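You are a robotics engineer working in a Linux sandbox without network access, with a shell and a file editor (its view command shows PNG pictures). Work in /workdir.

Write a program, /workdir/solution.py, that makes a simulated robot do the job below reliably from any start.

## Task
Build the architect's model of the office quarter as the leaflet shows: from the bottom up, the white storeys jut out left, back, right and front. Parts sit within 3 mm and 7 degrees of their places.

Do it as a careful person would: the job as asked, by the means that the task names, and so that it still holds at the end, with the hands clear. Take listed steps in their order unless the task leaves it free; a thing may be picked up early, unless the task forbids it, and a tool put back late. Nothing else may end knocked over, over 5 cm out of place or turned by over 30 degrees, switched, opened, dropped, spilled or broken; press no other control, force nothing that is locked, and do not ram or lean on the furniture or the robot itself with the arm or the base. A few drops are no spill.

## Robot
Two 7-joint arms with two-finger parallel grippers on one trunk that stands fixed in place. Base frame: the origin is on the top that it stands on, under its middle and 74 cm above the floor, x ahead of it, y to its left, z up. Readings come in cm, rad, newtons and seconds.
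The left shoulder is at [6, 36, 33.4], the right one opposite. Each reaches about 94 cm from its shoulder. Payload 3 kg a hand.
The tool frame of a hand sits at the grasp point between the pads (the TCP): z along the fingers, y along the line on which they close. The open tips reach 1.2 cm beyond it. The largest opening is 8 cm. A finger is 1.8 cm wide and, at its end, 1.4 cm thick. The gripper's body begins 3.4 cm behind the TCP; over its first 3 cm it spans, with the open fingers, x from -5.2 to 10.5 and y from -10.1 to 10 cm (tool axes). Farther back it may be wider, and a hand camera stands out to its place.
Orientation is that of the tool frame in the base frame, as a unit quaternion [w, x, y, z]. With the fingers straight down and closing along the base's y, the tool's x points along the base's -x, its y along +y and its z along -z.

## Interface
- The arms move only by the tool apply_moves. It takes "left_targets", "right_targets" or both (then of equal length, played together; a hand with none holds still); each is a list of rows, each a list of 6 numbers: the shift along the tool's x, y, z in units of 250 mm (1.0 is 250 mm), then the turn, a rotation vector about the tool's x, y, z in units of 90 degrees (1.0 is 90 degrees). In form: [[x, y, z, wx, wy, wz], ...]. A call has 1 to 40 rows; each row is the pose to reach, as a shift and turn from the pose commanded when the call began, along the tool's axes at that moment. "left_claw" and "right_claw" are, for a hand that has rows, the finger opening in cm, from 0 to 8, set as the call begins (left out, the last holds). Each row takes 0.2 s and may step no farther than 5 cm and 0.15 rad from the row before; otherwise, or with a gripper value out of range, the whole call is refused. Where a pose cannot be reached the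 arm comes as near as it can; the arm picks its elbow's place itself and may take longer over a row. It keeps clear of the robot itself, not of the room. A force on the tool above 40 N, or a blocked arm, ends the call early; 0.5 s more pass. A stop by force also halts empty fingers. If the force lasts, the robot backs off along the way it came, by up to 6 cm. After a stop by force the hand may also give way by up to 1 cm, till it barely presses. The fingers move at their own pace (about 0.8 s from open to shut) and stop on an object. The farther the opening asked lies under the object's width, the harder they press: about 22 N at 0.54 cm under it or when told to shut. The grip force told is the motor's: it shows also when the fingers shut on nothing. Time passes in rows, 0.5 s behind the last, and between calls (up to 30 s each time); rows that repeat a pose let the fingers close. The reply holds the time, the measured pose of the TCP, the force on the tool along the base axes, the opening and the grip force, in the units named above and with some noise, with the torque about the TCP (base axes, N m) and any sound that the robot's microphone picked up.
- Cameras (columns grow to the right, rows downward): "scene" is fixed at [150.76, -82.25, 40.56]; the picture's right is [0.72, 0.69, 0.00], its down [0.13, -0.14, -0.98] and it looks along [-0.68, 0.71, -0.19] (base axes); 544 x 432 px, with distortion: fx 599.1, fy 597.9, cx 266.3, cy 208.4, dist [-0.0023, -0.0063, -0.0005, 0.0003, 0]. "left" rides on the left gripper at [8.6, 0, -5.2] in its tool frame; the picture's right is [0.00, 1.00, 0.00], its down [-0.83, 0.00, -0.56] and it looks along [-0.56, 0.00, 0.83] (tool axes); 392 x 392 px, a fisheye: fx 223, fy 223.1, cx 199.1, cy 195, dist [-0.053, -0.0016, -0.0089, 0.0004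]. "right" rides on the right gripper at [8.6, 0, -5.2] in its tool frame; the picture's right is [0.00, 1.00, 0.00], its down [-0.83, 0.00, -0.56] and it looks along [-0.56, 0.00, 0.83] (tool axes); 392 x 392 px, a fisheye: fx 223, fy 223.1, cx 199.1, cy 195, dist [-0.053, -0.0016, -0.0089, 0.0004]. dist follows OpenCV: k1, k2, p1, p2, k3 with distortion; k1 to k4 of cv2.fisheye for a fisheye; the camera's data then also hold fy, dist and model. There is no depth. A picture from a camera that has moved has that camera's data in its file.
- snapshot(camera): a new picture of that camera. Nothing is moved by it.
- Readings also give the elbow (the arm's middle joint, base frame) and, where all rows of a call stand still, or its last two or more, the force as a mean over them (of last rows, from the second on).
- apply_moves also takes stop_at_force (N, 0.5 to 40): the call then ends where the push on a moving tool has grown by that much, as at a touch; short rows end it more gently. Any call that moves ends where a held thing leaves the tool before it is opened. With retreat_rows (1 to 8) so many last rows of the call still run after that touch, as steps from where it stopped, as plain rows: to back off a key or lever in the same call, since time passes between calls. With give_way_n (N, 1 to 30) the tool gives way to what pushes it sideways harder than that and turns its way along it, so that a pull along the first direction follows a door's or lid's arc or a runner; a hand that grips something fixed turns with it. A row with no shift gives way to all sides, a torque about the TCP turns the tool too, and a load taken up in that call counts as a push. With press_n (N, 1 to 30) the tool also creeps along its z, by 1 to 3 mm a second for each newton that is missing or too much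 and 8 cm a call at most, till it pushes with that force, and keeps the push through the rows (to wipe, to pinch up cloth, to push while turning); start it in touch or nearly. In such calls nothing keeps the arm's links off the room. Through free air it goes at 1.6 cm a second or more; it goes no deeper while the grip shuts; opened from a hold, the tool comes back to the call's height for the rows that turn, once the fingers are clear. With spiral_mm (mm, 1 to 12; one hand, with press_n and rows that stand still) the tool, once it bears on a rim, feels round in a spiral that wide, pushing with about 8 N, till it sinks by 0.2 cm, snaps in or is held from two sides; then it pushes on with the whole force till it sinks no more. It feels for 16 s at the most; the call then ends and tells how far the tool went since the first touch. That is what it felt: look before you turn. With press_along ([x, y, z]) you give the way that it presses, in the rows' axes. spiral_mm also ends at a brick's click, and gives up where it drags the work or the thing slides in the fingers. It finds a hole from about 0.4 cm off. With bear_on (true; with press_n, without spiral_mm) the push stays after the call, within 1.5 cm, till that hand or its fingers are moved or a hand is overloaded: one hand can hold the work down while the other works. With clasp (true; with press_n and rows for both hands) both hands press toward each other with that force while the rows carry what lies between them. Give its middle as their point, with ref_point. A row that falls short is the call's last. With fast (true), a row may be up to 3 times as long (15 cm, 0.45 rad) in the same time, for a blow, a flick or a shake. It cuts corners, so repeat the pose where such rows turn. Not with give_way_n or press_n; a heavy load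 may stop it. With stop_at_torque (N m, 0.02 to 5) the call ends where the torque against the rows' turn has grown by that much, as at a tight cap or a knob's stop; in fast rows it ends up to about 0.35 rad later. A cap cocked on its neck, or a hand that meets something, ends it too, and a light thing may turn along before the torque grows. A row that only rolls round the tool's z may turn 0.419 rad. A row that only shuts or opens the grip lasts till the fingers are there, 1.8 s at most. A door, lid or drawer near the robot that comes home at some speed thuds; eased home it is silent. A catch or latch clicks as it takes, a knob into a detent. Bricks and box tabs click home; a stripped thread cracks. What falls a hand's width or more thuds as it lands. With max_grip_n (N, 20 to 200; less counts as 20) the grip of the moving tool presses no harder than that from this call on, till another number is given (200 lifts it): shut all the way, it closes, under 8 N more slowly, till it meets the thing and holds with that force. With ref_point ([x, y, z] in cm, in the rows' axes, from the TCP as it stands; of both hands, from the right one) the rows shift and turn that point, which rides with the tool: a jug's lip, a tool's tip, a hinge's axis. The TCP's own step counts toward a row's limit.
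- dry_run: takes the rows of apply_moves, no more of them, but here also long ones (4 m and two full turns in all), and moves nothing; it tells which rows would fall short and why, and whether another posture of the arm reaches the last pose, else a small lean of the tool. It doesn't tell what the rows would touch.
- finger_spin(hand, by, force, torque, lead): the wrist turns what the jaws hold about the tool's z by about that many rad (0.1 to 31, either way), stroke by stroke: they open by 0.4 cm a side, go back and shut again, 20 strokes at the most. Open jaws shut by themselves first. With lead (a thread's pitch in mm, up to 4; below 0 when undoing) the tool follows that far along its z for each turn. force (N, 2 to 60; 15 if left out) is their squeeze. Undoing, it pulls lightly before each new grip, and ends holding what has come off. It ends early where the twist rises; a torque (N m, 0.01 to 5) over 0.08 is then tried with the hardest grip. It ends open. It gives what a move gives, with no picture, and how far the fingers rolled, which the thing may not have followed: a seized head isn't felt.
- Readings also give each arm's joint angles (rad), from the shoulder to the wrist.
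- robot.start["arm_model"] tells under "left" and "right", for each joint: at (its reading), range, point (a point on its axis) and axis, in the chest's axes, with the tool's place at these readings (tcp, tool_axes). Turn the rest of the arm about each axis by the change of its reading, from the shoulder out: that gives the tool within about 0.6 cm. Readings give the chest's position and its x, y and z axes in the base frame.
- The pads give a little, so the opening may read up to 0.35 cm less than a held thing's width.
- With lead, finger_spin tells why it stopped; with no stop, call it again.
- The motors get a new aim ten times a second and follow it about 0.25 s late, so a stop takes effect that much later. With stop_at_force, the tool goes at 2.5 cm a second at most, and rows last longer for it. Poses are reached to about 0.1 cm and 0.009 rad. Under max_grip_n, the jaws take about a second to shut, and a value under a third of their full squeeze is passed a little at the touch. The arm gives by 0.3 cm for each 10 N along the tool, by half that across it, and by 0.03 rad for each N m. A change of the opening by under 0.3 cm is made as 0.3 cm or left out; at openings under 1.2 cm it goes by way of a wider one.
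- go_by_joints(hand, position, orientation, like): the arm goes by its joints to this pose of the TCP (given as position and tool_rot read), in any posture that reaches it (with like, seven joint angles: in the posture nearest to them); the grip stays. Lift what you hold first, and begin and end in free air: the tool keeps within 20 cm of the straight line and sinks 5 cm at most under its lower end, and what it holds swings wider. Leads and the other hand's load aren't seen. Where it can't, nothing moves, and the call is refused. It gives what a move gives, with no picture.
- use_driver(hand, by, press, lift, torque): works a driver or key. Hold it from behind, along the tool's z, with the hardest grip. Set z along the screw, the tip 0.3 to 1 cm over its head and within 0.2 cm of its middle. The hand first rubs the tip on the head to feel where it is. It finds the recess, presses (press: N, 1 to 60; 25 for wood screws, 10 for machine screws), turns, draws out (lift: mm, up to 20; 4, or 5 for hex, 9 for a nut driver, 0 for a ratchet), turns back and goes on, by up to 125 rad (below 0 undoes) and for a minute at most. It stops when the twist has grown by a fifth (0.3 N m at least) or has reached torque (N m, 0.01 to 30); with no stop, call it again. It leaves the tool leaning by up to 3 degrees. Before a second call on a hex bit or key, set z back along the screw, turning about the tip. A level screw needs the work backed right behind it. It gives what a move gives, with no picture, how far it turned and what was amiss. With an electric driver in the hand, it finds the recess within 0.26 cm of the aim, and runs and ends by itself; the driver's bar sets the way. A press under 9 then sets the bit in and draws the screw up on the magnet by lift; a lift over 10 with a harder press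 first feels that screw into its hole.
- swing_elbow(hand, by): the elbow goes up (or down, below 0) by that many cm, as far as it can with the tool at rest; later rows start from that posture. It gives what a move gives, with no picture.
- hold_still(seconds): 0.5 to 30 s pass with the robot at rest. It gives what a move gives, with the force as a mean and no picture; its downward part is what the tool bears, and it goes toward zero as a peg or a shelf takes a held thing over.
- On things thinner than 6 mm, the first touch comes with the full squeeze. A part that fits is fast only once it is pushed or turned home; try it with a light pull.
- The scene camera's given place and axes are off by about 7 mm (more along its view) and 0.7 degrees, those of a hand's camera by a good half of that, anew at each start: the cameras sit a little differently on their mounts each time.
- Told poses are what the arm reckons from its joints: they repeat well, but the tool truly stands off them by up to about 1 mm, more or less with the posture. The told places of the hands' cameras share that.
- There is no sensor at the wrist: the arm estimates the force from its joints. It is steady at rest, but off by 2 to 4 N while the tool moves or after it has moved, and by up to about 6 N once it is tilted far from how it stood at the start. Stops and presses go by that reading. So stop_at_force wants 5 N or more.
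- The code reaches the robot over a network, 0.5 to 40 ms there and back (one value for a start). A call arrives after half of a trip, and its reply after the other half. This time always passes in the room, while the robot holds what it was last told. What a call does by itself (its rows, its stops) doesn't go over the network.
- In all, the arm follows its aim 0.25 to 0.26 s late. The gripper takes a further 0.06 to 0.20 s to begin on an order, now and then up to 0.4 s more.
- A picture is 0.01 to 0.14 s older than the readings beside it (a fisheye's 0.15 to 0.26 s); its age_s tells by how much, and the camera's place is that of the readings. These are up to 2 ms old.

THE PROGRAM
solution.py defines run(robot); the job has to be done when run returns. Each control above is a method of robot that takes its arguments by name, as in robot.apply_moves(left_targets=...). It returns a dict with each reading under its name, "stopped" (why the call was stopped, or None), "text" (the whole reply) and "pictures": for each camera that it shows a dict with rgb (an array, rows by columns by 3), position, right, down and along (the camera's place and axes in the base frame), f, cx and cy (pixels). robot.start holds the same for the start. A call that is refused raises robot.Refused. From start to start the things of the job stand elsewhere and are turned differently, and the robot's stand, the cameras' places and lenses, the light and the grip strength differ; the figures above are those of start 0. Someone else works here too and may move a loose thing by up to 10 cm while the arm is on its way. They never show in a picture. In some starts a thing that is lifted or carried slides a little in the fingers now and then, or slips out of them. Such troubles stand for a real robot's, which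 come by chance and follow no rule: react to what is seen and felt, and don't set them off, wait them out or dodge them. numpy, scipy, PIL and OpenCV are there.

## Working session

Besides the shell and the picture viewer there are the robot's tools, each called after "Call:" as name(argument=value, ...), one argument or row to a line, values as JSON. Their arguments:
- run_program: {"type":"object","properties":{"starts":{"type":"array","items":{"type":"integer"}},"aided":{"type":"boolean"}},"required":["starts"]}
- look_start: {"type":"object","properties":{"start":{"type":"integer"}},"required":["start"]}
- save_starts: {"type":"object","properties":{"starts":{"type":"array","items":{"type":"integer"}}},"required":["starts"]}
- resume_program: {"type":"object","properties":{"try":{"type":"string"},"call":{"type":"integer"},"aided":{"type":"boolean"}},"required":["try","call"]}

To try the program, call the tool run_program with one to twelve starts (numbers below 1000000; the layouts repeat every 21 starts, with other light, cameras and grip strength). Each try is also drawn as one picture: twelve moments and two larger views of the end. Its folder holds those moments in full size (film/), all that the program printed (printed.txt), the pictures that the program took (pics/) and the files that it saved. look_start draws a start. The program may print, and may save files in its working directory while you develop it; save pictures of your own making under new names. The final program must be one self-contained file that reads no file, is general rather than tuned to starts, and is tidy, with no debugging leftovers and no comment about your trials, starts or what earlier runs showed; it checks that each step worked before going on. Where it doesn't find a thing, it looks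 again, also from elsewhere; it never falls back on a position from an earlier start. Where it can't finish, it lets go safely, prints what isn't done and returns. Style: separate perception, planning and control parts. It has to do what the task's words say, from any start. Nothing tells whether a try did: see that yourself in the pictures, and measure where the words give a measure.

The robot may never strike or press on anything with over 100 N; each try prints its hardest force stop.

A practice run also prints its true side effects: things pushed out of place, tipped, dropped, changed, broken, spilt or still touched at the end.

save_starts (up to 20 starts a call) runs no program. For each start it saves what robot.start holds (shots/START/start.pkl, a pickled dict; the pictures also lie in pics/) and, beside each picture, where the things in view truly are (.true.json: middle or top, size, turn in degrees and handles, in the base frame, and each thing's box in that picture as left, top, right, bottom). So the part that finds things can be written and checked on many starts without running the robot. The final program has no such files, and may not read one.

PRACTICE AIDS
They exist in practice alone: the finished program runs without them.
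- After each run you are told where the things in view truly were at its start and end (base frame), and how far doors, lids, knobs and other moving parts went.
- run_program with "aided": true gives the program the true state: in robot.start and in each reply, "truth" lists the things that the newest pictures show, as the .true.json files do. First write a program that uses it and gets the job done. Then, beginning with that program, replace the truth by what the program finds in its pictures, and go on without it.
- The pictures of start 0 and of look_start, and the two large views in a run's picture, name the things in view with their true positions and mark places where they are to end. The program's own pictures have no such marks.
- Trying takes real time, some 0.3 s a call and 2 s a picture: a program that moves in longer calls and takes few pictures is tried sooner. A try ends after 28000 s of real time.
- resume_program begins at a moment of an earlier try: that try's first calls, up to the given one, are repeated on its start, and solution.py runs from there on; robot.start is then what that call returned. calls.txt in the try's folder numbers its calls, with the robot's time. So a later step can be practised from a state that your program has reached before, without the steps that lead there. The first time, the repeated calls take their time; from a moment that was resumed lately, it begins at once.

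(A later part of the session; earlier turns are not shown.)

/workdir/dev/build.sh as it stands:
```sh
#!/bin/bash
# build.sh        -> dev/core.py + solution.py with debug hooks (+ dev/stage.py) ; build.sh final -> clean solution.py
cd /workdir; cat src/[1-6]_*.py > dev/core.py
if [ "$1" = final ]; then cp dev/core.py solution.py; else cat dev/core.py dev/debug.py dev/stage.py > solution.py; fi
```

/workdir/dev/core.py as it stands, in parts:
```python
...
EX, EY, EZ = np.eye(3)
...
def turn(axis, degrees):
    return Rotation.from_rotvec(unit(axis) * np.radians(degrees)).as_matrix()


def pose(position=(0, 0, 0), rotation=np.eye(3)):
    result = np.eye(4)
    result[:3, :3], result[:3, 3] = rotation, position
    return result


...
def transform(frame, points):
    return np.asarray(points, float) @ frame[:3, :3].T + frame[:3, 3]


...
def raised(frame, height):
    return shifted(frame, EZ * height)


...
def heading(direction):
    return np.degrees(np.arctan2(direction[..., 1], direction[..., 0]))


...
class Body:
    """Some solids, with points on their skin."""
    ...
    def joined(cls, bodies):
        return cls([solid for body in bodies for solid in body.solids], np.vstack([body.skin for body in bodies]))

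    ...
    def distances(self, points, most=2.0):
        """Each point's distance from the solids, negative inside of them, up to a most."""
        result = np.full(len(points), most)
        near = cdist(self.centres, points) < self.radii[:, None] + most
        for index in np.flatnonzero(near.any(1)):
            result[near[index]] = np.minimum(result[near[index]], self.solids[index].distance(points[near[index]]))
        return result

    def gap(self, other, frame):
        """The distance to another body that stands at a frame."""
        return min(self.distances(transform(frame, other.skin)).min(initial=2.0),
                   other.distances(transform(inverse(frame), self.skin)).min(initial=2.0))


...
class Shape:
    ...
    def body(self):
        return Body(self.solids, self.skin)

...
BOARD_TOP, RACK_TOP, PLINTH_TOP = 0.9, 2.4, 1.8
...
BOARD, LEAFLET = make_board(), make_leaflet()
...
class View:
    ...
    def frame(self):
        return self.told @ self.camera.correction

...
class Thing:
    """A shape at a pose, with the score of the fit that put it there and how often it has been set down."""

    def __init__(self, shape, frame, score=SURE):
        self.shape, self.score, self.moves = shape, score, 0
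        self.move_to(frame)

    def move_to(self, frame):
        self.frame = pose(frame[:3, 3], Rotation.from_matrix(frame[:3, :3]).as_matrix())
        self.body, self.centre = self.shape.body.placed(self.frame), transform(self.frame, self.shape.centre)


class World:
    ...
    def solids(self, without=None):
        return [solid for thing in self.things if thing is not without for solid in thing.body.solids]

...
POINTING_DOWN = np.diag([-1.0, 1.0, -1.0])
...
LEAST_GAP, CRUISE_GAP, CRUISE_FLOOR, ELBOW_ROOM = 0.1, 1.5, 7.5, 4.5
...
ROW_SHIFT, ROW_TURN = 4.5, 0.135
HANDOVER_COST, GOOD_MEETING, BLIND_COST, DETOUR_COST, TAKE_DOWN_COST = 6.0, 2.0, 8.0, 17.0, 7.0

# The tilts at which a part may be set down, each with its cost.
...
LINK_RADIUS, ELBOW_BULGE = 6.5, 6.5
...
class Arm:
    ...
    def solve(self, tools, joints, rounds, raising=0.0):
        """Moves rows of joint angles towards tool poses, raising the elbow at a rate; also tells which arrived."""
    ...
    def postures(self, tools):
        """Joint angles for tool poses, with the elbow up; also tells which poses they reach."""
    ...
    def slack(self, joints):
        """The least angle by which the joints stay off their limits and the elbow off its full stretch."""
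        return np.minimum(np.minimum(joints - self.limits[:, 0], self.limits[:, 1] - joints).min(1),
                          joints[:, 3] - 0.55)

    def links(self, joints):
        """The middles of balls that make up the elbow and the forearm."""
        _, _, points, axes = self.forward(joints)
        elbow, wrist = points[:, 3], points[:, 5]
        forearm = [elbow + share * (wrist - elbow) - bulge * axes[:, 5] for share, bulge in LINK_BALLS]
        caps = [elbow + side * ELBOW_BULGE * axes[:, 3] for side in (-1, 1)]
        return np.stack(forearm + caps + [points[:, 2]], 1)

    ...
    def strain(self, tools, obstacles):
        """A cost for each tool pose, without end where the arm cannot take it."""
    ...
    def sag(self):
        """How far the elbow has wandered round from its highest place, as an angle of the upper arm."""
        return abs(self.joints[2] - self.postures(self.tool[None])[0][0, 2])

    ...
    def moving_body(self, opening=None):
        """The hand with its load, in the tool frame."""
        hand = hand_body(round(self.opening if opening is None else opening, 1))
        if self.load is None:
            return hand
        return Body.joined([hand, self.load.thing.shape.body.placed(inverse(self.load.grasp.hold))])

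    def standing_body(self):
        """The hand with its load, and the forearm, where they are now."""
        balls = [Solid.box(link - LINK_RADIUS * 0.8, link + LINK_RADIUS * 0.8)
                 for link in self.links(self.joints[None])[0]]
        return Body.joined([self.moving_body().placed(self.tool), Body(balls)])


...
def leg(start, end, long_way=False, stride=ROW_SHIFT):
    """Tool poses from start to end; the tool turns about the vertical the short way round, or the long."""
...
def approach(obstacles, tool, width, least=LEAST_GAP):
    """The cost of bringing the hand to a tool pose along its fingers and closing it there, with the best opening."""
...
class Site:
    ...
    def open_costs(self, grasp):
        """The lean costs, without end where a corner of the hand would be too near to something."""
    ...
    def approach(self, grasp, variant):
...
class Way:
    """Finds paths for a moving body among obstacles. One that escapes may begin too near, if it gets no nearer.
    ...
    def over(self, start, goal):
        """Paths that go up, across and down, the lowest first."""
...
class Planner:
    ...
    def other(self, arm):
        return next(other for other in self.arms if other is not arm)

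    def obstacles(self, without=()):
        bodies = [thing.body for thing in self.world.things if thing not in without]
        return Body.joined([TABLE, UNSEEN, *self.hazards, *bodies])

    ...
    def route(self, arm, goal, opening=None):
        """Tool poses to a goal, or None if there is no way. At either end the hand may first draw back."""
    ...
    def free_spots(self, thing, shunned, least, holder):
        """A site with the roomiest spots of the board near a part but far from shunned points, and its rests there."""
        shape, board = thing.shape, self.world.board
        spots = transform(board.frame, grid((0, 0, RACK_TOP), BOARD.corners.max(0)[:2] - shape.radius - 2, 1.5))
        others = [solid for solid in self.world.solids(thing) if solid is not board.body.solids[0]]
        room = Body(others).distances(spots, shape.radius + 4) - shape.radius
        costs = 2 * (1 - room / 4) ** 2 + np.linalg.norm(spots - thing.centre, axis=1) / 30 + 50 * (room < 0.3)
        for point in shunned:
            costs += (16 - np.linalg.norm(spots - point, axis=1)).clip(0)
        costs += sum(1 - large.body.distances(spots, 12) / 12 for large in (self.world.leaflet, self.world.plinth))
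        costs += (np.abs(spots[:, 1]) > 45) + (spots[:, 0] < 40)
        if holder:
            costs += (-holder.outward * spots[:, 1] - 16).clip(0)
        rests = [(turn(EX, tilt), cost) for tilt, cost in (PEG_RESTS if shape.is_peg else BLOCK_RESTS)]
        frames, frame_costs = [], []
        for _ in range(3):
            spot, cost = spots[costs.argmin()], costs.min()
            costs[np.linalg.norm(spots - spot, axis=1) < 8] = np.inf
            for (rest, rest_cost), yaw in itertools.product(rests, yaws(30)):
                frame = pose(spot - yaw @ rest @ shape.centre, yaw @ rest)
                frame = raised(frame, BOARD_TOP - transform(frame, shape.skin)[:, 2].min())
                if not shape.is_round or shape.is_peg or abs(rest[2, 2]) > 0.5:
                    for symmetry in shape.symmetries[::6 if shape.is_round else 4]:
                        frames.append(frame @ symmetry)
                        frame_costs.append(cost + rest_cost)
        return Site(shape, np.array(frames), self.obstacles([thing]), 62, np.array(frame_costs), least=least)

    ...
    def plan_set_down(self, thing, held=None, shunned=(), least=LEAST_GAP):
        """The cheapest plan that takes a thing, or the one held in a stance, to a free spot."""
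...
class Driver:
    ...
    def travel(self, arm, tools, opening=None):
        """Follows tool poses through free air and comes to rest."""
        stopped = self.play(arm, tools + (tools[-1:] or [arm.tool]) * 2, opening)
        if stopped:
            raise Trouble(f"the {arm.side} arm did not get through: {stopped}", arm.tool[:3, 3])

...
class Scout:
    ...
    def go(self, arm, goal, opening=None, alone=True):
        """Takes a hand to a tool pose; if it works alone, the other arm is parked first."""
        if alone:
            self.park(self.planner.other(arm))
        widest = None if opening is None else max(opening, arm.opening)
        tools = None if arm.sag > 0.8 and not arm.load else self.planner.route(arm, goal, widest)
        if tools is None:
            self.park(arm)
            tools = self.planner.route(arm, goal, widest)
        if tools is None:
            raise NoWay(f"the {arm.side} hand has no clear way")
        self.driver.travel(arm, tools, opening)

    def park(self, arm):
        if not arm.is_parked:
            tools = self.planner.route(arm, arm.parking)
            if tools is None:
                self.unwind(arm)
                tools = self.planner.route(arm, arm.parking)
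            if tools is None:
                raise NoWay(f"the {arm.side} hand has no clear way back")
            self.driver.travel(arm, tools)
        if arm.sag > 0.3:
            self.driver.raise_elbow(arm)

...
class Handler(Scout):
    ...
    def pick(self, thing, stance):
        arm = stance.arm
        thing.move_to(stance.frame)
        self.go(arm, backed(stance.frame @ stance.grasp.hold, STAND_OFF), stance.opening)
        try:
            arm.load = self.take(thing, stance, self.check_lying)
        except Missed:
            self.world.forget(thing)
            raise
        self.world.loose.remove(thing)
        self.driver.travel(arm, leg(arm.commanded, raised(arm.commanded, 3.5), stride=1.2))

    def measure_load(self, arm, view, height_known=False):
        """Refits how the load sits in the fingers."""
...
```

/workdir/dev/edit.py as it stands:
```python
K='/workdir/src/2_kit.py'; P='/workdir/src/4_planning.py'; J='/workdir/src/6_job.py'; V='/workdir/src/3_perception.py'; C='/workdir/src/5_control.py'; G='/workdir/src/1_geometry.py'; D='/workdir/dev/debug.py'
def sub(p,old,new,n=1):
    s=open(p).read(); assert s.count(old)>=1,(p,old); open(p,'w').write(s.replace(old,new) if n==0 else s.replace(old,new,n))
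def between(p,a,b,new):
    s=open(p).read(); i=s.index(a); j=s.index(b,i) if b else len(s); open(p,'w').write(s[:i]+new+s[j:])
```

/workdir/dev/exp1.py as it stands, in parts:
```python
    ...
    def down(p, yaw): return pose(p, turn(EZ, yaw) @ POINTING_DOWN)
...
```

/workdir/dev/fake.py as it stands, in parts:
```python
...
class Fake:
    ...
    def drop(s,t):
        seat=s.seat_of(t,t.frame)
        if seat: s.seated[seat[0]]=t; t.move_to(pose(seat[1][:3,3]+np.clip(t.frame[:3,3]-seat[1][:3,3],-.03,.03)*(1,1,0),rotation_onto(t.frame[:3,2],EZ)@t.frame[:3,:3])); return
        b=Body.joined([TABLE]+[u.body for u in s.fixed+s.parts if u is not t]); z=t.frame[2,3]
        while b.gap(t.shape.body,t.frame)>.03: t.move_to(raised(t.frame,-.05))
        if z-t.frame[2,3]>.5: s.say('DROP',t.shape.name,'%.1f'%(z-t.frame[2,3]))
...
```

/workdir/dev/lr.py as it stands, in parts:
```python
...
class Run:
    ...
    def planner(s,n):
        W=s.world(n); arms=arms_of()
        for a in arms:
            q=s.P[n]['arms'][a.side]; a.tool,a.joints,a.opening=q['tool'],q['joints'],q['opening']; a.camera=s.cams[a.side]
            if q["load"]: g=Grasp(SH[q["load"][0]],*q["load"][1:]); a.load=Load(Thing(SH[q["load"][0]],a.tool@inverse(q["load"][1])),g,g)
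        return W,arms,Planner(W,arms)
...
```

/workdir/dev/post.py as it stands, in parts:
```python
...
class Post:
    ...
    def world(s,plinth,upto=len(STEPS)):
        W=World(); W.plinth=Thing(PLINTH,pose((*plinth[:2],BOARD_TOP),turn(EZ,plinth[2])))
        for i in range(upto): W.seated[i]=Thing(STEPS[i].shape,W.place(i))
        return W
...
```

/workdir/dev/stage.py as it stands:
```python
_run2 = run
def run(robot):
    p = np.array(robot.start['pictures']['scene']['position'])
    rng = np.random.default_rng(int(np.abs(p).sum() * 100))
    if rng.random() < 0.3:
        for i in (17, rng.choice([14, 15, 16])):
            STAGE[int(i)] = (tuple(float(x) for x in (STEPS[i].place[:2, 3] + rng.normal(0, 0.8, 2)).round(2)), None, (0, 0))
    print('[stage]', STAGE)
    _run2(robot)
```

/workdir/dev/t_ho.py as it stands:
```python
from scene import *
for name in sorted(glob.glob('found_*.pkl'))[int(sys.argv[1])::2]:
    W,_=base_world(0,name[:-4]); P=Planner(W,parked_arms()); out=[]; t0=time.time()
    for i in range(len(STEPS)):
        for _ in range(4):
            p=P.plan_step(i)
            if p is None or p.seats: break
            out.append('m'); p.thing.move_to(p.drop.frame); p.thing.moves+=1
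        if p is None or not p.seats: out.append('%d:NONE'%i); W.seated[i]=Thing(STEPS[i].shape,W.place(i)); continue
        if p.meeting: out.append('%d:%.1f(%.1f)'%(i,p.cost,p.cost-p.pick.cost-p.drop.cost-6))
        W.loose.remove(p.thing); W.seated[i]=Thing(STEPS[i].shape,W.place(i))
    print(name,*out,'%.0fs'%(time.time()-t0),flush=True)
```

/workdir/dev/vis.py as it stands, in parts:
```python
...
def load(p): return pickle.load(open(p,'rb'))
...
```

```bash
cd /workdir/dev; cat > t_x.py <<'E'
from scene import *
r=Run('028_start1047')
W,arms,P=r.planner(174)
for a in arms: a.tool=a.commanded=a.parking; a.joints=a.postures(a.tool[None])[0][0]
arm=arms[0]
print(r.P[173]['arms']['left']['joints'], arm.joints)
def test(goal):
  print('route', P.route(arm,goal,8.0) is not None, 'strain',arm.strain(goal[None],P.obstacles()))
  obst=Body.joined([P.obstacles(),P.other(arm).standing_body()]); way=Way(arm.moving_body(8.0),obst,False)
  print('gap',obst.gap(way.body,goal),'ideal',arm.postures(goal[None])[0].round(2))
  for tools in itertools.islice(way.over(arm.tool,goal),4):
    joints=[arm.joints[None]]; why='ok'
    for t in tools+[goal]:
        s,ok=arm.solve(t[None],joints[-1],5); joints.append(s)
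        if not ok[0]: why='unreached'; break
        if arm.slack(s)[0]<0.03: why='slack'; break
    L=arm.links(np.vstack(joints)); g=obst.distances(L.reshape(-1,3),LINK_RADIUS).reshape(len(joints),-1)
    k=np.unravel_index(g.argmin(),g.shape)
    print(len(tools),why,joints[-1].round(2),g.min().round(2),k,L[k].round(1))
test(pose((45.29,6.43,26.1),turn(EZ,-26)@POINTING_DOWN))
r=Run('027_start1036'); W,arms,P=r.planner(213); arm=arms[0]; print(arm.tool[:3,3],arm.joints, arm.links(arm.joints[None])[0].round(0)); test(arm.parking)
E
python3 t_x.py; grep -h "route.*None" ../runs/02[478]_*/log.txt | cut -c1-100
```

```text
[-0.572 -0.23   0.257  2.395  0.073  0.972 -1.93 ] [-0.308 -0.224  0.     2.397  0.     0.969 -1.879]
route True strain [0.382]
gap 2.0 ideal [[ 0.65 -0.07  0.    2.35  0.    0.86  0.19]]
13 ok [[-0.12 -0.1   0.76  2.35  0.09  0.86  0.12]] 6.5 (np.int64(0), np.int64(0)) [ 6.9 36.3 66. ]
41 slack [[ 0.15 -0.32 -0.03  2.54 -0.01  0.92 -3.69]] 6.5 (np.int64(0), np.int64(0)) [ 6.9 36.3 66. ]
15 ok [[-0.13 -0.11  0.77  2.35  0.1   0.87  0.12]] 6.5 (np.int64(0), np.int64(0)) [ 6.9 36.3 66. ]
43 slack [[ 0.15 -0.34 -0.03  2.53 -0.01  0.95 -3.69]] 6.5 (np.int64(0), np.int64(0)) [ 6.9 36.3 66. ]
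[36.77 -2.52 13.4 ] [ 0.225  0.382  0.846  2.29  -1.07   1.061 -1.616] [[21. 26. 61.]
 [23. 19. 54.]
 [25. 12. 48.]
 [27.  5. 41.]
 [29. -2. 34.]
 [23. 12. 46.]
 [22.  6. 39.]
 [22.  0. 32.]
 [16. 23. 63.]
 [26. 29. 59.]
 [17. 33. 63.]]
route False strain [0.469]
gap 2.0 ideal [[-0.31 -0.22  0.    2.4   0.    0.97 -1.88]]
43 slack [[ 0.07 -0.28  0.65  2.69 -0.43  0.63 -3.67]] 6.5 (np.int64(0), np.int64(0)) [21.  26.2 60.7]
25 ok [[-0.37 -0.22  0.06  2.4   0.02  0.97 -1.89]] 5.94 (np.int64(16), np.int64(10)) [-8.6 35.1 61.4]
44 slack [[ 0.14 -0.32  0.58  2.68 -0.39  0.68 -3.71]] 6.5 (np.int64(0), np.int64(0)) [21.  26.2 60.7]
26 ok [[-0.38 -0.22  0.07  2.4   0.02  0.97 -1.89]] 5.3 (np.int64(16), np.int64(10)) [-9.2 35.6 61.1]
[1638 c873 p267] route right None 2.6s [ 50.   -43.98  30.41]
[2966 c1427 p448] route left None 2.8s [38.    2.13 13.54]
[2969 c1427 p448] route left None 3.0s [38.    2.13 13.54]
[2972 c1427 p448] route left None 2.6s [37.69  2.14 17.54]
[2974 c1427 p448] route left None 2.6s [37.69  2.14 17.54]
[2977 c1427 p448] route left None 2.2s [35.46  5.86 17.16]
[2979 c1427 p448] route left None 2.4s [35.46  5.86 17.16]
[3662 c1703 p547] route right None 0.3s [ 50.   -43.98  30.41]
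[3662 c1703 p547] route right None 0.3s [ 50.   -43.98  30.41]
[3662 c1703 p547] route right None 0.3s [ 50.   -43.98  30.41]
[3663 c1703 p547] route right None 0.3s [ 50.   -43.98  30.41]
[3663 c1703 p547] route right None 0.3s [ 50.   -43.98  30.41]
[3664 c1703 p547] route right None 0.4s [ 50.   -43.98  30.41]
[3664 c1703 p547] route right None 0.3s [ 50.   -43.98  30.41]
[3664 c1703 p547] route right None 0.3s [ 50.   -43.98  30.41]
[3665 c1703 p547] route right None 0.3s [ 50.   -43.98  30.41]
[3665 c1703 p547] route right None 0.3s [ 50.   -43.98  30.41]
[3665 c1703 p547] route right None 0.3s [ 50.   -43.98  30.41]
[3666 c1703 p547] route right None 0.3s [ 50.   -43.98  30.41]
[3666 c1703 p547] route right None 0.3s [ 50.   -43.98  30.41]
[3666 c1703 p547] route right None 0.3s [ 50.   -43.98  30.41]
[3667 c1703 p547] route right None 0.3s [ 50.   -43.98  30.41]
[3667 c1703 p547] route right None 0.3s [ 50.   -43.98  30.41]
[3667 c1703 p547] route right None 0.3s [ 50.   -43.98  30.41]
[3668 c1703 p547] route right None 0.3s [ 50.   -43.98  30.41]
[3668 c1703 p547] route right None 0.3s [ 50.   -43.98  30.41]
[3669 c1703 p547] route right None 0.3s [ 50.   -43.98  30.41]
[3669 c1703 p547] route right None 0.3s [ 50.   -43.98  30.41]
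[3669 c1703 p547] route right None 0.3s [ 50.   -43.98  30.41]
[3670 c1703 p547] route right None 0.3s [ 50.   -43.98  30.41]
[3670 c1703 p547] route right None 0.3s [ 50.   -43.98  30.41]
[3670 c1703 p547] route right None 0.3s [ 50.   -43.98  30.41]
[3671 c1703 p547] route right None 0.3s [ 50.   -43.98  30.41]
[3671 c1703 p547] route right None 0.3s [ 50.   -43.98  30.41]
[3671 c1703 p547] route right None 0.3s [ 50.   -43.98  30.41]
[3672 c1703 p547] route right None 0.3s [ 50.   -43.98  30.41]
[3672 c1703 p547] route right None 0.3s [ 50.   -43.98  30.41]
[3673 c1703 p547] route right None 0.3s [ 50.   -43.98  30.41]
[3673 c1703 p547] route right None 0.3s [ 50.   -43.98  30.41]
[3673 c1703 p547] route right None 0.3s [ 50.   -43.98  30.41]
[3674 c1703 p547] route right None 0.3s [ 50.   -43.98  30.41]
[3674 c1703 p547] route right None 0.3s [ 50.   -43.98  30.41]
[3674 c1703 p547] route right None 0.3s [ 50.   -43.98  30.41]
[3675 c1703 p547] route right None 0.3s [ 50.   -43.98  30.41]
[3675 c1703 p547] route right None 0.3s [ 50.   -43.98  30.41]
[3676 c1703 p547] route right None 0.3s [ 50.   -43.98  30.41]
[3676 c1703 p547] route right None 0.3s [ 50.   -43.98  30.41]
[3676 c1703 p547] route right None 0.3s [ 50.   -43.98  30.41]
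[3677 c1703 p547] route right None 0.3s [ 50.   -43.98  30.41]
[3677 c1703 p547] route right None 0.3s [ 50.   -43.98  30.41]
[3677 c1703 p547] route right None 0.3s [ 50.   -43.98  30.41]
[3678 c1703 p547] route right None 0.3s [ 50.   -43.98  30.41]
[3678 c1703 p547] route right None 0.3s [ 50.   -43.98  30.41]
[3678 c1703 p547] route right None 0.3s [ 50.   -43.98  30.41]
[3679 c1703 p547] route right None 0.3s [ 50.   -43.98  30.41]
[3679 c1703 p547] route right None 0.3s [ 50.   -43.98  30.41]
[3679 c1703 p547] route right None 0.3s [ 50.   -43.98  30.41]
[3680 c1703 p547] route right None 0.3s [ 50.   -43.98  30.41]
[3680 c1703 p547] route right None 0.3s [ 50.   -43.98  30.41]
[3680 c1703 p547] route right None 0.3s [ 50.   -43.98  30.41]
[3681 c1703 p547] route right None 0.3s [ 50.   -43.98  30.41]
[3681 c1703 p547] route right None 0.3s [ 50.   -43.98  30.41]
[3681 c1703 p547] route right None 0.3s [ 50.   -43.98  30.41]
[3682 c1703 p547] route right None 0.3s [ 50.   -43.98  30.41]
[3682 c1703 p547] route right None 0.3s [ 50.   -43.98  30.41]
[3682 c1703 p547] route right None 0.3s [ 50.   -43.98  30.41]
[3683 c1703 p547] route right None 0.3s [ 50.   -43.98  30.41]
[3683 c1703 p547] route right None 0.3s [ 50.   -43.98  30.41]
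[3683 c1703 p547] route right None 0.3s [ 50.   -43.98  30.41]
[3684 c1703 p547] route right None 0.3s [ 50.   -43.98  30.41]
[3684 c1703 p547] route right None 0.3s [ 50.   -43.98  30.41]
[3684 c1703 p547] route right None 0.3s [ 50.   -43.98  30.41]
[3685 c1703 p547] route right None 0.3s [ 50.   -43.98  30.41]
[3685 c1703 p547] route right None 0.3s [ 50.   -43.98  30.41]
[3685 c1703 p547] route right None 0.3s [ 50.   -43.98  30.41]
[3686 c1703 p547] route right None 0.3s [ 50.   -43.98  30.41]
[3686 c1703 p547] route right None 0.3s [ 50.   -43.98  30.41]
[3686 c1703 p547] route right None 0.3s [ 50.   -43.98  30.41]
[3687 c1703 p547] route right None 0.3s [ 50.   -43.98  30.41]
[3687 c1703 p547] route right None 0.3s [ 50.   -43.98  30.41]
[3687 c1703 p547] route right None 0.3s [ 50.   -43.98  30.41]
[3688 c1703 p547] route right None 0.3s [ 50.   -43.98  30.41]
[3688 c1703 p547] route right None 0.3s [ 50.   -43.98  30.41]
[3688 c1703 p547] route right None 0.3s [ 50.   -43.98  30.41]
[3689 c1703 p547] route right None 0.3s [ 50.   -43.98  30.41]
[3689 c1703 p547] route right None 0.3s [ 50.   -43.98  30.41]
[3689 c1703 p547] route right None 0.3s [ 50.   -43.98  30.41]
[3690 c1703 p547] route right None 0.3s [ 50.   -43.98  30.41]
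[3690 c1703 p547] route right None 0.3s [ 50.   -43.98  30.41]
[3690 c1703 p547] route right None 0.3s [ 50.   -43.98  30.41]
[3691 c1703 p547] route right None 0.3s [ 50.   -43.98  30.41]
[3691 c1703 p547] route right None 0.3s [ 50.   -43.98  30.41]
[3691 c1703 p547] route right None 0.3s [ 50.   -43.98  30.41]
[3692 c1703 p547] route right None 0.3s [ 50.   -43.98  30.41]
[3692 c1703 p547] route right None 0.3s [ 50.   -43.98  30.41]
[3692 c1703 p547] route right None 0.3s [ 50.   -43.98  30.41]
[3693 c1703 p547] route right None 0.3s [ 50.   -43.98  30.41]
[3693 c1703 p547] route right None 0.3s [ 50.   -43.98  30.41]
[3693 c1703 p547] route right None 0.3s [ 50.   -43.98  30.41]
[3694 c1703 p547] route right None 0.3s [ 50.   -43.98  30.41]
[3694 c1703 p547] route right None 0.3s [ 50.   -43.98  30.41]
[3694 c1703 p547] route right None 0.3s [ 50.   -43.98  30.41]
[3695 c1703 p547] route right None 0.3s [ 50.   -43.98  30.41]
[3695 c1703 p547] route right None 0.3s [ 50.   -43.98  30.41]
[3696 c1703 p547] route right None 0.3s [ 50.   -43.98  30.41]
[3696 c1703 p547] route right None 0.3s [ 50.   -43.98  30.41]
[3696 c1703 p547] route right None 0.3s [ 50.   -43.98  30.41]
[3697 c1703 p547] route right None 0.3s [ 50.   -43.98  30.41]
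[3697 c1703 p547] route right None 0.3s [ 50.   -43.98  30.41]
[3697 c1703 p547] route right None 0.3s [ 50.   -43.98  30.41]
[3698 c1703 p547] route right None 0.3s [ 50.   -43.98  30.41]
[3698 c1703 p547] route right None 0.3s [ 50.   -43.98  30.41]
[3698 c1703 p547] route right None 0.3s [ 50.   -43.98  30.41]
[3699 c1703 p547] route right None 0.3s [ 50.   -43.98  30.41]
[3699 c1703 p547] route right None 0.3s [ 50.   -43.98  30.41]
[3699 c1703 p547] route right None 0.3s [ 50.   -43.98  30.41]
[3700 c1703 p547] route right None 0.3s [ 50.   -43.98  30.41]
[3700 c1703 p547] route right None 0.3s [ 50.   -43.98  30.41]
[3700 c1703 p547] route right None 0.3s [ 50.   -43.98  30.41]
[3701 c1703 p547] route right None 0.3s [ 50.   -43.98  30.41]
[3701 c1703 p547] route right None 0.3s [ 50.   -43.98  30.41]
[3701 c1703 p547] route right None 0.3s [ 50.   -43.98  30.41]
[3702 c1703 p547] route right None 0.3s [ 50.   -43.98  30.41]
[3702 c1703 p547] route right None 0.3s [ 50.   -43.98  30.41]
[3703 c1703 p547] route right None 0.3s [ 50.   -43.98  30.41]
[3703 c1703 p547] route right None 0.3s [ 50.   -43.98  30.41]
[3703 c1703 p547] route right None 0.3s [ 50.   -43.98  30.41]
[3704 c1703 p547] route right None 0.3s [ 50.   -43.98  30.41]
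[3704 c1703 p547] route right None 0.3s [ 50.   -43.98  30.41]
[3704 c1703 p547] route right None 0.3s [ 50.   -43.98  30.41]
[3705 c1703 p547] route right None 0.3s [ 50.   -43.98  30.41]
[3705 c1703 p547] route right None 0.3s [ 50.   -43.98  30.41]
[3705 c1703 p547] route right None 0.3s [ 50.   -43.98  30.41]
[3706 c1703 p547] route right None 0.3s [ 50.   -43.98  30.41]
[3706 c1703 p547] route right None 0.3s [ 50.   -43.98  30.41]
[3706 c1703 p547] route right None 0.3s [ 50.   -43.98  30.41]
[3707 c1703 p547] route right None 0.3s [ 50.   -43.98  30.41]
[3707 c1703 p547] route right None 0.3s [ 50.   -43.98  30.41]
[3708 c1703 p547] route right None 0.3s [ 50.   -43.98  30.41]
[3708 c1703 p547] route right None 0.3s [ 50.   -43.98  30.41]
[3708 c1703 p547] route right None 0.3s [ 50.   -43.98  30.41]
[3709 c1703 p547] route right None 0.3s [ 50.   -43.98  30.41]
[3709 c1703 p547] route right None 0.3s [ 50.   -43.98  30.41]
[3709 c1703 p547] route right None 0.3s [ 50.   -43.98  30.41]
[3710 c1703 p547] route right None 0.3s [ 50.   -43.98  30.41]
[3710 c1703 p547] route right None 0.3s [ 50.   -43.98  30.41]
[3710 c1703 p547] route right None 0.3s [ 50.   -43.98  30.41]
[3711 c1703 p547] route right None 0.3s [ 50.   -43.98  30.41]
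[3711 c1703 p547] route right None 0.3s [ 50.   -43.98  30.41]
[3711 c1703 p547] route right None 0.3s [ 50.   -43.98  30.41]
[3712 c1703 p547] route right None 0.3s [ 50.   -43.98  30.41]
[3804 c1740 p563] route left None 2.5s [50.   50.02 30.41]
[4012 c1902 p613] route left None 2.7s [37.47  2.39 17.61]
[4015 c1902 p613] route left None 2.8s [37.47  2.39 17.61]
[4017 c1902 p613] route left None 2.3s [35.85  8.29 17.33]
[4019 c1902 p613] route left None 2.3s [35.85  8.29 17.33]
[1361 c643 p180] route left None 2.5s [49.99 50.   30.39]
[512 c183 p59] route left None 2.2s [43.7   0.14 22.93]
[520 c184 p59] route left None 2.2s [43.7   0.14 22.93]
[900 c436 p128] route right None 1.9s [ 49.98 -44.    30.39]
[470 c175 p60] route left None 2.1s [43.5   3.83 22.89]
[477 c178 p61] route left None 1.7s [50.   50.02 30.41]
[873 c373 p109] route left None 1.6s [42.7  20.33 23.33]
[1113 c513 p145] route left None 2.2s [43.49  3.9  22.86]
[1118 c514 p145] route left None 1.9s [43.49  3.9  22.86]
[1119 c514 p145] route left None 1.8s [42.72  5.39 23.35]
[1121 c514 p145] route left None 1.8s [42.72  5.39 23.35]
[1640 c762 p213] route left None 2.6s [43.53  3.89 22.87]
[1645 c763 p213] route left None 2.1s [43.53  3.89 22.87]
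[1647 c763 p213] route left None 2.0s [42.76  5.39 23.35]
[1650 c763 p213] route left None 2.0s [42.76  5.39 23.35]
[1681 c776 p218] route right None 2.6s [ 50.   -43.98  30.41]
[1783 c818 p230] route right None 2.8s [ 50.   -43.98  30.41]
[2464 c974 p275] route left None 2.2s [43.35  4.06 22.85]
[2472 c977 p276] route left None 2.1s [50.   50.02 30.41]
[850 c386 p114] route left None 2.0s [43.48  3.8  22.82]
[854 c387 p114] route left None 1.7s [43.48  3.8  22.82]
[856 c387 p114] route left None 1.7s [42.71  5.29 23.31]
[857 c387 p114] route left None 1.7s [42.71  5.29 23.31]
[1184 c560 p158] route left None 2.9s [37.26  5.77 17.08]
[1191 c562 p158] route left None 2.0s [37.26  5.77 17.08]
[1314 c627 p177] route left None 2.6s [43.55  3.8  22.84]
[1319 c628 p177] route left None 2.4s [43.55  3.8  22.84]
[1322 c628 p177] route left None 2.5s [42.78  5.29 23.33]
[1324 c628 p177] route left None 2.4s [42.78  5.29 23.33]
[692 c278 p90] route right None 2.1s [ 50.01 -44.    30.39]
[1591 c748 p214] route left None 2.3s [50.01 50.   30.39]
[1786 c847 p249] route left None 2.5s [50.01 50.   30.39]
[3002 c1179 p358] route left None 2.3s [50.01 50.   30.39]
[3427 c1307 p396] route left None 2.0s [35.89 15.67 10.49]
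[3429 c1307 p396] route left None 2.0s [35.89 15.67 10.49]
[3911 c1474 p448] route right None 2.3s [ 50.01 -44.    30.39]
[3989 c1499 p455] route left None 2.6s [50.01 50.   30.39]
[4089 c1547 p474] route right None 2.1s [33.   25.95 15.95]
[4092 c1547 p474] route right None 2.1s [33.   25.95 15.95]
[4093 c1547 p474] route left None 1.8s [33.63 27.54 21.7 ]
[4095 c1547 p474] route left None 1.8s [33.63 27.54 21.7 ]
[4097 c1547 p474] route right None 2.1s [32.35 26.06 21.4 ]
[4099 c1547 p474] route right None 2.1s [32.35 26.06 21.4 ]
[4103 c1547 p474] route right None 3.9s [38.24 26.13 12.13]
[4107 c1547 p474] route right None 3.9s [38.24 26.13 12.13]
[4126 c1552 p476] route right None 2.4s [35.32 10.9  12.26]
[4129 c1552 p476] route right None 2.5s [35.79 12.68 12.26]
[4131 c1552 p476] route right None 2.4s [35.79 12.68 12.26]
[4133 c1552 p476] route left None 2.0s [33.47  9.57 16.08]
[4135 c1552 p476] route left None 2.0s [33.47  9.57 16.08]
[4147 c1555 p477] route right None 2.3s [35.48  8.17 11.85]
[4149 c1555 p477] route right None 2.3s [35.48  8.17 11.85]
[4233 c1609 p500] route right None 2.6s [ 50.01 -44.    30.39]
[4305 c1651 p512] route left None 2.5s [43.46  3.61 22.83]
[4310 c1652 p512] route left None 2.3s [43.46  3.61 22.83]
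[4312 c1652 p512] route left None 2.2s [42.69  5.1  23.31]
[4315 c1652 p512] route left None 2.2s [42.69  5.1  23.31]
[4884 c1859 p573] route right None 2.5s [ 50.01 -44.    30.39]
[4889 c1861 p573] route right None 2.1s [ 50.01 -44.    30.39]
[4891 c1861 p573] route right None 2.1s [ 50.01 -44.    30.39]
[4994 c1917 p589] route left None 2.4s [43.47  3.91 22.83]
[5000 c1918 p589] route left None 2.3s [43.47  3.91 22.83]
[5002 c1918 p589] route left None 2.1s [42.7   5.4  23.32]
[5004 c1918 p589] route left None 2.2s [42.7   5.4  23.32]
[5761 c2198 p668] route right None 1.8s [ 50.01 -44.    30.39]
[5786 c2205 p669] route right None 2.1s [33.02 24.16 16.36]
[5788 c2205 p669] route right None 2.1s [33.02 24.16 16.36]
[5790 c2205 p669] route left None 1.8s [33.65 25.75 22.11]
[5791 c2205 p669] route left None 1.8s [33.65 25.75 22.11]
[5793 c2205 p669] route left None 1.9s [32.38 24.27 21.8 ]
[5795 c2205 p669] route left None 1.7s [32.38 24.27 21.8 ]
[5810 c2209 p671] route right None 2.2s [ 50.01 -44.    30.39]
[5829 c2217 p673] route right None 2.7s [ 50.01 -44.    30.39]
[5862 c2232 p677] route left None 2.5s [50.01 50.   30.39]
[5925 c2273 p694] route left None 2.3s [50.01 50.   30.39]
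[6065 c2320 p710] route right None 2.2s [ 50.01 -44.    30.39]
[6529 c2502 p763] route right None 2.5s [ 50.01 -44.    30.39]
[6681 c2584 p788] route left None 2.6s [43.55  3.89 22.84]
[6689 c2587 p789] route left None 2.2s [50.01 50.   30.39]
[521 c216 p74] route left None 2.1s [50.01 49.99 30.39]
[760 c341 p107] route left None 2.3s [38.7   9.56 22.88]
[766 c343 p107] route left None 1.8s [38.7   9.56 22.88]
[768 c343 p107] route left None 1.7s [37.93 11.05 23.36]
[769 c343 p107] route left None 1.8s [37.93 11.05 23.36]
[916 c440 p133] route left None 2.2s [38.7   9.54 22.88]
[921 c441 p133] route left None 1.8s [38.7   9.54 22.88]
[923 c441 p133] route left None 1.7s [37.93 11.04 23.37]
[925 c441 p133] route left None 1.7s [37.93 11.04 23.37]
[996 c478 p144] route left None 2.2s [38.73  9.57 22.86]
[1001 c479 p144] route left None 1.8s [38.73  9.57 22.86]
[1003 c479 p144] route left None 1.8s [37.96 11.06 23.35]
[1005 c479 p144] route left None 1.8s [37.96 11.06 23.35]
[1386 c624 p181] route right None 2.0s [31.3  25.8  18.47]
[1388 c624 p181] route right None 1.9s [31.3  25.8  18.47]
[1390 c624 p181] route right None 1.9s [30.66 25.91 23.92]
[1392 c624 p181] route right None 1.9s [30.66 25.91 23.92]
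[1426 c635 p185] route right None 2.5s [ 50.01 -44.01  30.39]
[1561 c676 p202] route left None 2.8s [39.14 22.27 13.27]
[1564 c676 p202] route left None 2.2s [50.01 49.99 30.39]
[1628 c697 p209] route right None 2.2s [ 50.01 -44.01  30.39]
[1645 c705 p211] route left None 2.0s [50.01 49.99 30.39]
[2104 c864 p258] route left None 2.3s [50.01 49.99 30.39]
[2165 c894 p268] route left None 2.9s [38.79  9.58 22.86]
[2833 c1171 p353] route left None 2.6s [50.01 49.99 30.39]
[2882 c1190 p358] route left None 3.3s [38.76  9.55 22.82]
[1493 c550 p161] route left None 2.1s [50.  50.  30.4]
[1641 c611 p177] route left None 2.7s [40.24 15.39 23.35]
[1647 c612 p177] route left None 2.2s [40.24 15.39 23.35]
[1656 c616 p179] route left None 2.2s [50.  50.  30.4]
[258 c62 p26] route left None 2.5s [49.99 50.01 30.39]
[299 c65 p28] route left None 2.2s [50.01 49.98 30.39]
[1459 c515 p151] route left None 2.7s [43.08  1.99 22.82]
[1468 c518 p152] route left None 2.2s [50.01 49.98 30.39]
[812 c238 p71] route right None 2.1s [ 50.01 -44.01  30.4 ]
[873 c246 p82] route left None 1.9s [49.99 49.99 30.4 ]
[1561 c560 p164] route left None 2.8s [42.16  7.82 23.35]
[1567 c561 p164] route left None 2.4s [42.16  7.82 23.35]
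[1159 c414 p124] route left None 2.2s [50.   49.99 30.41]
[1506 c561 p161] route left None 2.0s [50.   49.99 30.41]
[1553 c564 p166] route left None 1.8s [50.   49.99 30.41]
[1582 c582 p172] route left None 2.6s [43.55  3.8  22.79]
[1587 c583 p172] route left None 2.4s [43.55  3.8  22.79]
[1590 c583 p172] route left None 2.2s [42.78  5.29 23.27]
[1592 c583 p172] route left None 2.2s [42.78  5.29 23.27]
[1611 c588 p174] route left None 2.0s [45.29  6.43 26.1 ]
[1613 c588 p174] route left None 2.0s [45.29  6.43 26.1 ]
[1659 c603 p178] route right None 2.2s [ 50.   -44.01  30.41]
[1703 c621 p180] route left None 1.7s [50.   49.99 30.41]
[1733 c639 p187] route left None 2.4s [50.   49.99 30.41]
[53 c16 p6] route right None 1.7s [ 49.99 -43.99  30.39]
[1530 c546 p152] route left None 1.9s [41.68  8.12 28.79]
[1532 c546 p152] route left None 1.8s [43.6   8.74 29.02]
[1534 c546 p152] route left None 1.8s [43.6   8.74 29.02]
[1554 c556 p156] route left None 2.6s [43.54  3.84 22.83]
[1560 c557 p156] route left None 2.7s [43.54  3.84 22.83]
[1562 c557 p156] route left None 2.4s [42.77  5.34 23.31]
[1565 c557 p156] route left None 2.5s [42.77  5.34 23.31]
[1622 c589 p166] route left None 2.5s [49.99 50.01 30.39]
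[1473 c553 p160] route left None 2.2s [43.79  0.2  22.85]
[1481 c556 p161] route left None 1.8s [50.02 49.99 30.4 ]
[1781 c700 p198] route left None 2.6s [43.75  0.14 22.83]
[1787 c701 p198] route left None 2.5s [43.75  0.14 22.83]
[1789 c701 p198] route left None 2.4s [42.98  1.63 23.31]
[1791 c701 p198] route left None 2.4s [42.98  1.63 23.31]
```

```bash
cd /workdir/dev; cat > e1.py <<'E'
from edit import *
sub(P,'''        others = [solid for solid in self.world.solids(thing) if solid is not board.body.solids[0]]
        room = Body(others).distances(spots, shape.radius + 4) - shape.radius
        costs = 2 * (1 - room / 4) ** 2 + np.linalg.norm(spots - thing.centre, axis=1) / 30 + 50 * (room < 0.3)
''','''        others = Body([solid for solid in self.world.solids(thing) if solid is not board.body.solids[0]])
        room = others.distances(spots, shape.radius + 4) - shape.radius
        costs = 2 * (1 - room / 4) ** 2 + np.linalg.norm(spots - thing.centre, axis=1) / 30 + 12 * (0.3 - room).clip(0)
''')
sub(P,"costs += (-holder.outward * spots[:, 1] - 16).clip(0)","costs += 3 * (-holder.outward * spots[:, 1] - 16).clip(0)")
sub(P,'''                frame = raised(frame, BOARD_TOP - transform(frame, shape.skin)[:, 2].min())
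                if not''','''                frame = raised(frame, BOARD_TOP - transform(frame, shape.skin)[:, 2].min())
                rest_cost = rest_cost if others.gap(shape.body, frame) > 0.3 else np.inf
                if not''')
sub(J,'''            self.park(arm)
            tools = self.planner.route(arm, goal, widest)
''','''            self.park(arm, sag=0.05)
            tools = self.planner.route(arm, goal, widest)
''')
sub(J,'''    def park(self, arm):
        if not''','''    def park(self, arm, sag=0.3):
        """Takes a hand out of the way, and raises its elbow if that has sunk by more than a sag."""
        if not''')
sub(J,"if arm.sag > 0.3:","if arm.sag > sag:")
E
python3 e1.py; bash build.sh; cat > t_x.py <<'E'
from scene import *
r=Run('028_start1047')
W,arms,P=r.planner(129); arm=arms[1]; th=arm.load.thing; th.move_to(arm.load_frame)
t=time.time(); p=P.plan_set_down(th,arm.holding); print(p and (p.cost,transform(p.drop.frame,th.shape.centre),heading(p.drop.frame[:3,0])),time.time()-t)
# every held moment of some runs: is there a set-down plan?
import multiprocessing as mp
def job(name):
    r=Run(name); out=[]
    for n,q in enumerate(r.P):
        if 'sight_seat' in q['caller'] and 'seat' in q['caller'] and 'sight_seat' not in r.P[n-1]['caller']:
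            W,arms,P=r.planner(n)
            for a in arms:
                if a.load:
                    a.load.thing.move_to(a.load_frame); p=P.plan_set_down(a.load.thing,a.holding) or P.plan_set_down(a.load.thing,a.holding,least=-.6)
                    out.append((name,n,a.side,a.load.thing.shape.name,p and round(p.cost,1)))
    return out
with mp.Pool(2) as p: R=sum(p.map(job,['028_start%d'%s for s in range(1038,1050)]),[])
print(len(R),[x for x in R if x[-1] is None or x[-1]>25])
E
time python3 t_x.py
```

```text
None 0.021861553192138672
217 [('028_start1038', 36, 'left', 'wing floor', np.float64(25.2)), ('028_start1038', 105, 'right', 'storey', np.float64(35.0)), ('028_start1045', 134, 'right', 'storey', None), ('028_start1047', 129, 'right', 'storey', None)]
real	0m8.871s
user	0m13.978s
sys	0m0.739s
```

```bash
cd /workdir/dev; cat > t_y.py <<'E'
from scene import *
for name,n in (('028_start1047',129),('028_start1045',134)):
  r=Run(name)
  W,arms,P=r.planner(n); arm=arms[1]; th=arm.load.thing; th.move_to(arm.load_frame)
  print(W.board.centre,BOARD.corners.max(0),th.shape.radius,[s.corners.min(0).round(0).tolist()+s.corners.max(0).round(0).tolist() for s in W.board.body.solids])
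  site=P.free_spots(th,(),LEAST_GAP,arm)
  c=np.array([transform(f,th.shape.centre) for f in site.frames]).round(0)[:,:2]
  g=arm.load.grasp; oc=site.open_costs(g)
  for u in np.unique(c,axis=0):
    m=(c==u).all(1); print(u,site.costs[m].min(),np.isfinite(oc[m]).sum())
  v=np.flatnonzero(np.isfinite(oc)); tools=site.frames[v]@g.hold
  print(arm.strain(tools,site.obstacles).round(1),[site.approach(g,k)[0] for k in v])
E
python3 t_y.py
```

```text
[53.471 12.823  1.138] [37.  16.   2.4] 4.805465638208227 [[37.0, -24.0, -0.0, 69.0, 50.0, 1.0], [66.0, 0.0, -0.0, 67.0, 25.0, 2.0], [65.0, 0.0, -0.0, 66.0, 25.0, 1.0], [64.0, 0.0, -0.0, 65.0, 25.0, 2.0]]
[50. -2.] 37.771062286040305 0
[ 62. -11.] 33.79538048327906 0
[62. -2.] 40.636761713292486 0Traceback (most recent call last):
  File "/workdir/dev/t_y.py", line 12, in <module>
    print(arm.strain(tools,site.obstacles).round(1),[site.approach(g,k)[0] for k in v])
          ~~~~~~~~~~^^^^^^^^^^^^^^^^^^^^^^
  File "/workdir/dev/core.py", line 1650, in strain
    joints, reached = self.postures(tools)
                      ~~~~~~~~~~~~~^^^^^^^
  File "/workdir/dev/core.py", line 1626, in postures
    joints, reached = self.solve(tools, joints, 16, 0.15)
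                      ~~~~~~~~~~^^^^^^^^^^^^^^^^^^^^^^^^^
  File "/workdir/dev/core.py", line 1610, in solve
    if size.max() < 0.004:
       ~~~~~~~~^^
    return umr_maximum(a, axis, None, out, keepdims, initial, where)
ValueError: zero-size array to reduction operation maximum which has no identity
```

```bash
cd /workdir/dev; cat > e1.py <<'E'
from edit import *
sub(P,"BOARD.corners.max(0)[:2] - shape.radius - 2, 1.5))","BOARD.corners.max(0)[:2] - max(shape.radius, 4.7), 1.5))")
sub(P,'''        """A site with the roomiest spots of the board near a part but far from shunned points, and its rests there."""
''','''        """A site with the roomiest spots of the board near a part but far from shunned points, and its rests there.

        For a part that is held, the last resort is where it was taken.
        """
''')
sub(P,'''        frames, frame_costs = [], []
        for _ in range(3):''','''        frames, frame_costs = ([thing.taken_at], [LAST_RESORT_COST]) if holder else ([], [])
        for _ in range(3):''')
sub(P,'''HANDOVER_COST, GOOD_MEETING, BLIND_COST, DETOUR_COST, TAKE_DOWN_COST = 6.0, 2.0, 8.0, 17.0, 7.0
''','''HANDOVER_COST, GOOD_MEETING, BLIND_COST, DETOUR_COST, TAKE_DOWN_COST, LAST_RESORT_COST = 6.0, 2.0, 8.0, 17.0, 7.0, 30.0
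''')
sub(V,'''    """A shape at a pose, with the score of the fit that put it there and how often it has been set down."""
''','''    """A shape at a pose, with the score of its fit, how often it has been set down and where it was last taken."""
''')
sub(V,"self.shape, self.score, self.moves = shape, score, 0","self.shape, self.score, self.moves, self.taken_at = shape, score, 0, frame")
sub(J,'''        self.world.loose.remove(thing)
        self.driver.travel(arm, leg(arm.commanded, raised(arm.commanded, 3.5), stride=1.2))
''','''        self.world.loose.remove(thing)
        thing.taken_at = thing.frame
        self.driver.travel(arm, leg(arm.commanded, raised(arm.commanded, 3.5), stride=1.2))
''')
E
python3 e1.py; bash build.sh; sed -i 's/a.load.thing.move_to(a.load_frame); p=/a.load.thing.move_to(a.load_frame); a.load.thing.taken_at=pose((0,0,-50)); p=/; s/th.move_to(arm.load_frame)/th.move_to(arm.load_frame); th.taken_at=pose((67.3,-19.9,.9),turn(EZ,-174))@pose((-1.3,0,0))/' t_x.py; python3 t_x.py; awk 'length>120' ../src/*.py; python3 t_ho.py 0 2>&1 | tail -8 | cut -c1-200
```

```text
(np.float64(11.723005028756878), array([63.954, -9.686,  2.45 ]), np.float64(179.99999999981998)) 0.05512690544128418
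217 []
found_008_start0.pkl m 8:10.4(1.6) m 9:9.8(1.6) 24s
found_008_start15.pkl 8:10.0(1.6) 9:12.6(1.5) 19s
found_008_start7.pkl 6:10.8(1.6) 7:10.9(1.6) m 8:10.9(1.8) m 9:10.0(1.6) 17:12.2(2.0) 35s
found_009_start0.pkl m 8:9.7(1.6) m 9:10.5(1.6) 22s
found_009_start10.pkl 7:10.2(1.6) 8:10.5(1.8) m 9:9.5(1.6) 25s
```

```bash
cd /workdir/dev; cp stage.py stage_028.py; : > stage.py; bash build.sh; cd ..; python3 -c "import solution"; df -h /workdir | tail -1; du -sh runs
```

```text
/dev/vda        252G  9.4G   72G  12% /
7.5G	runs
```

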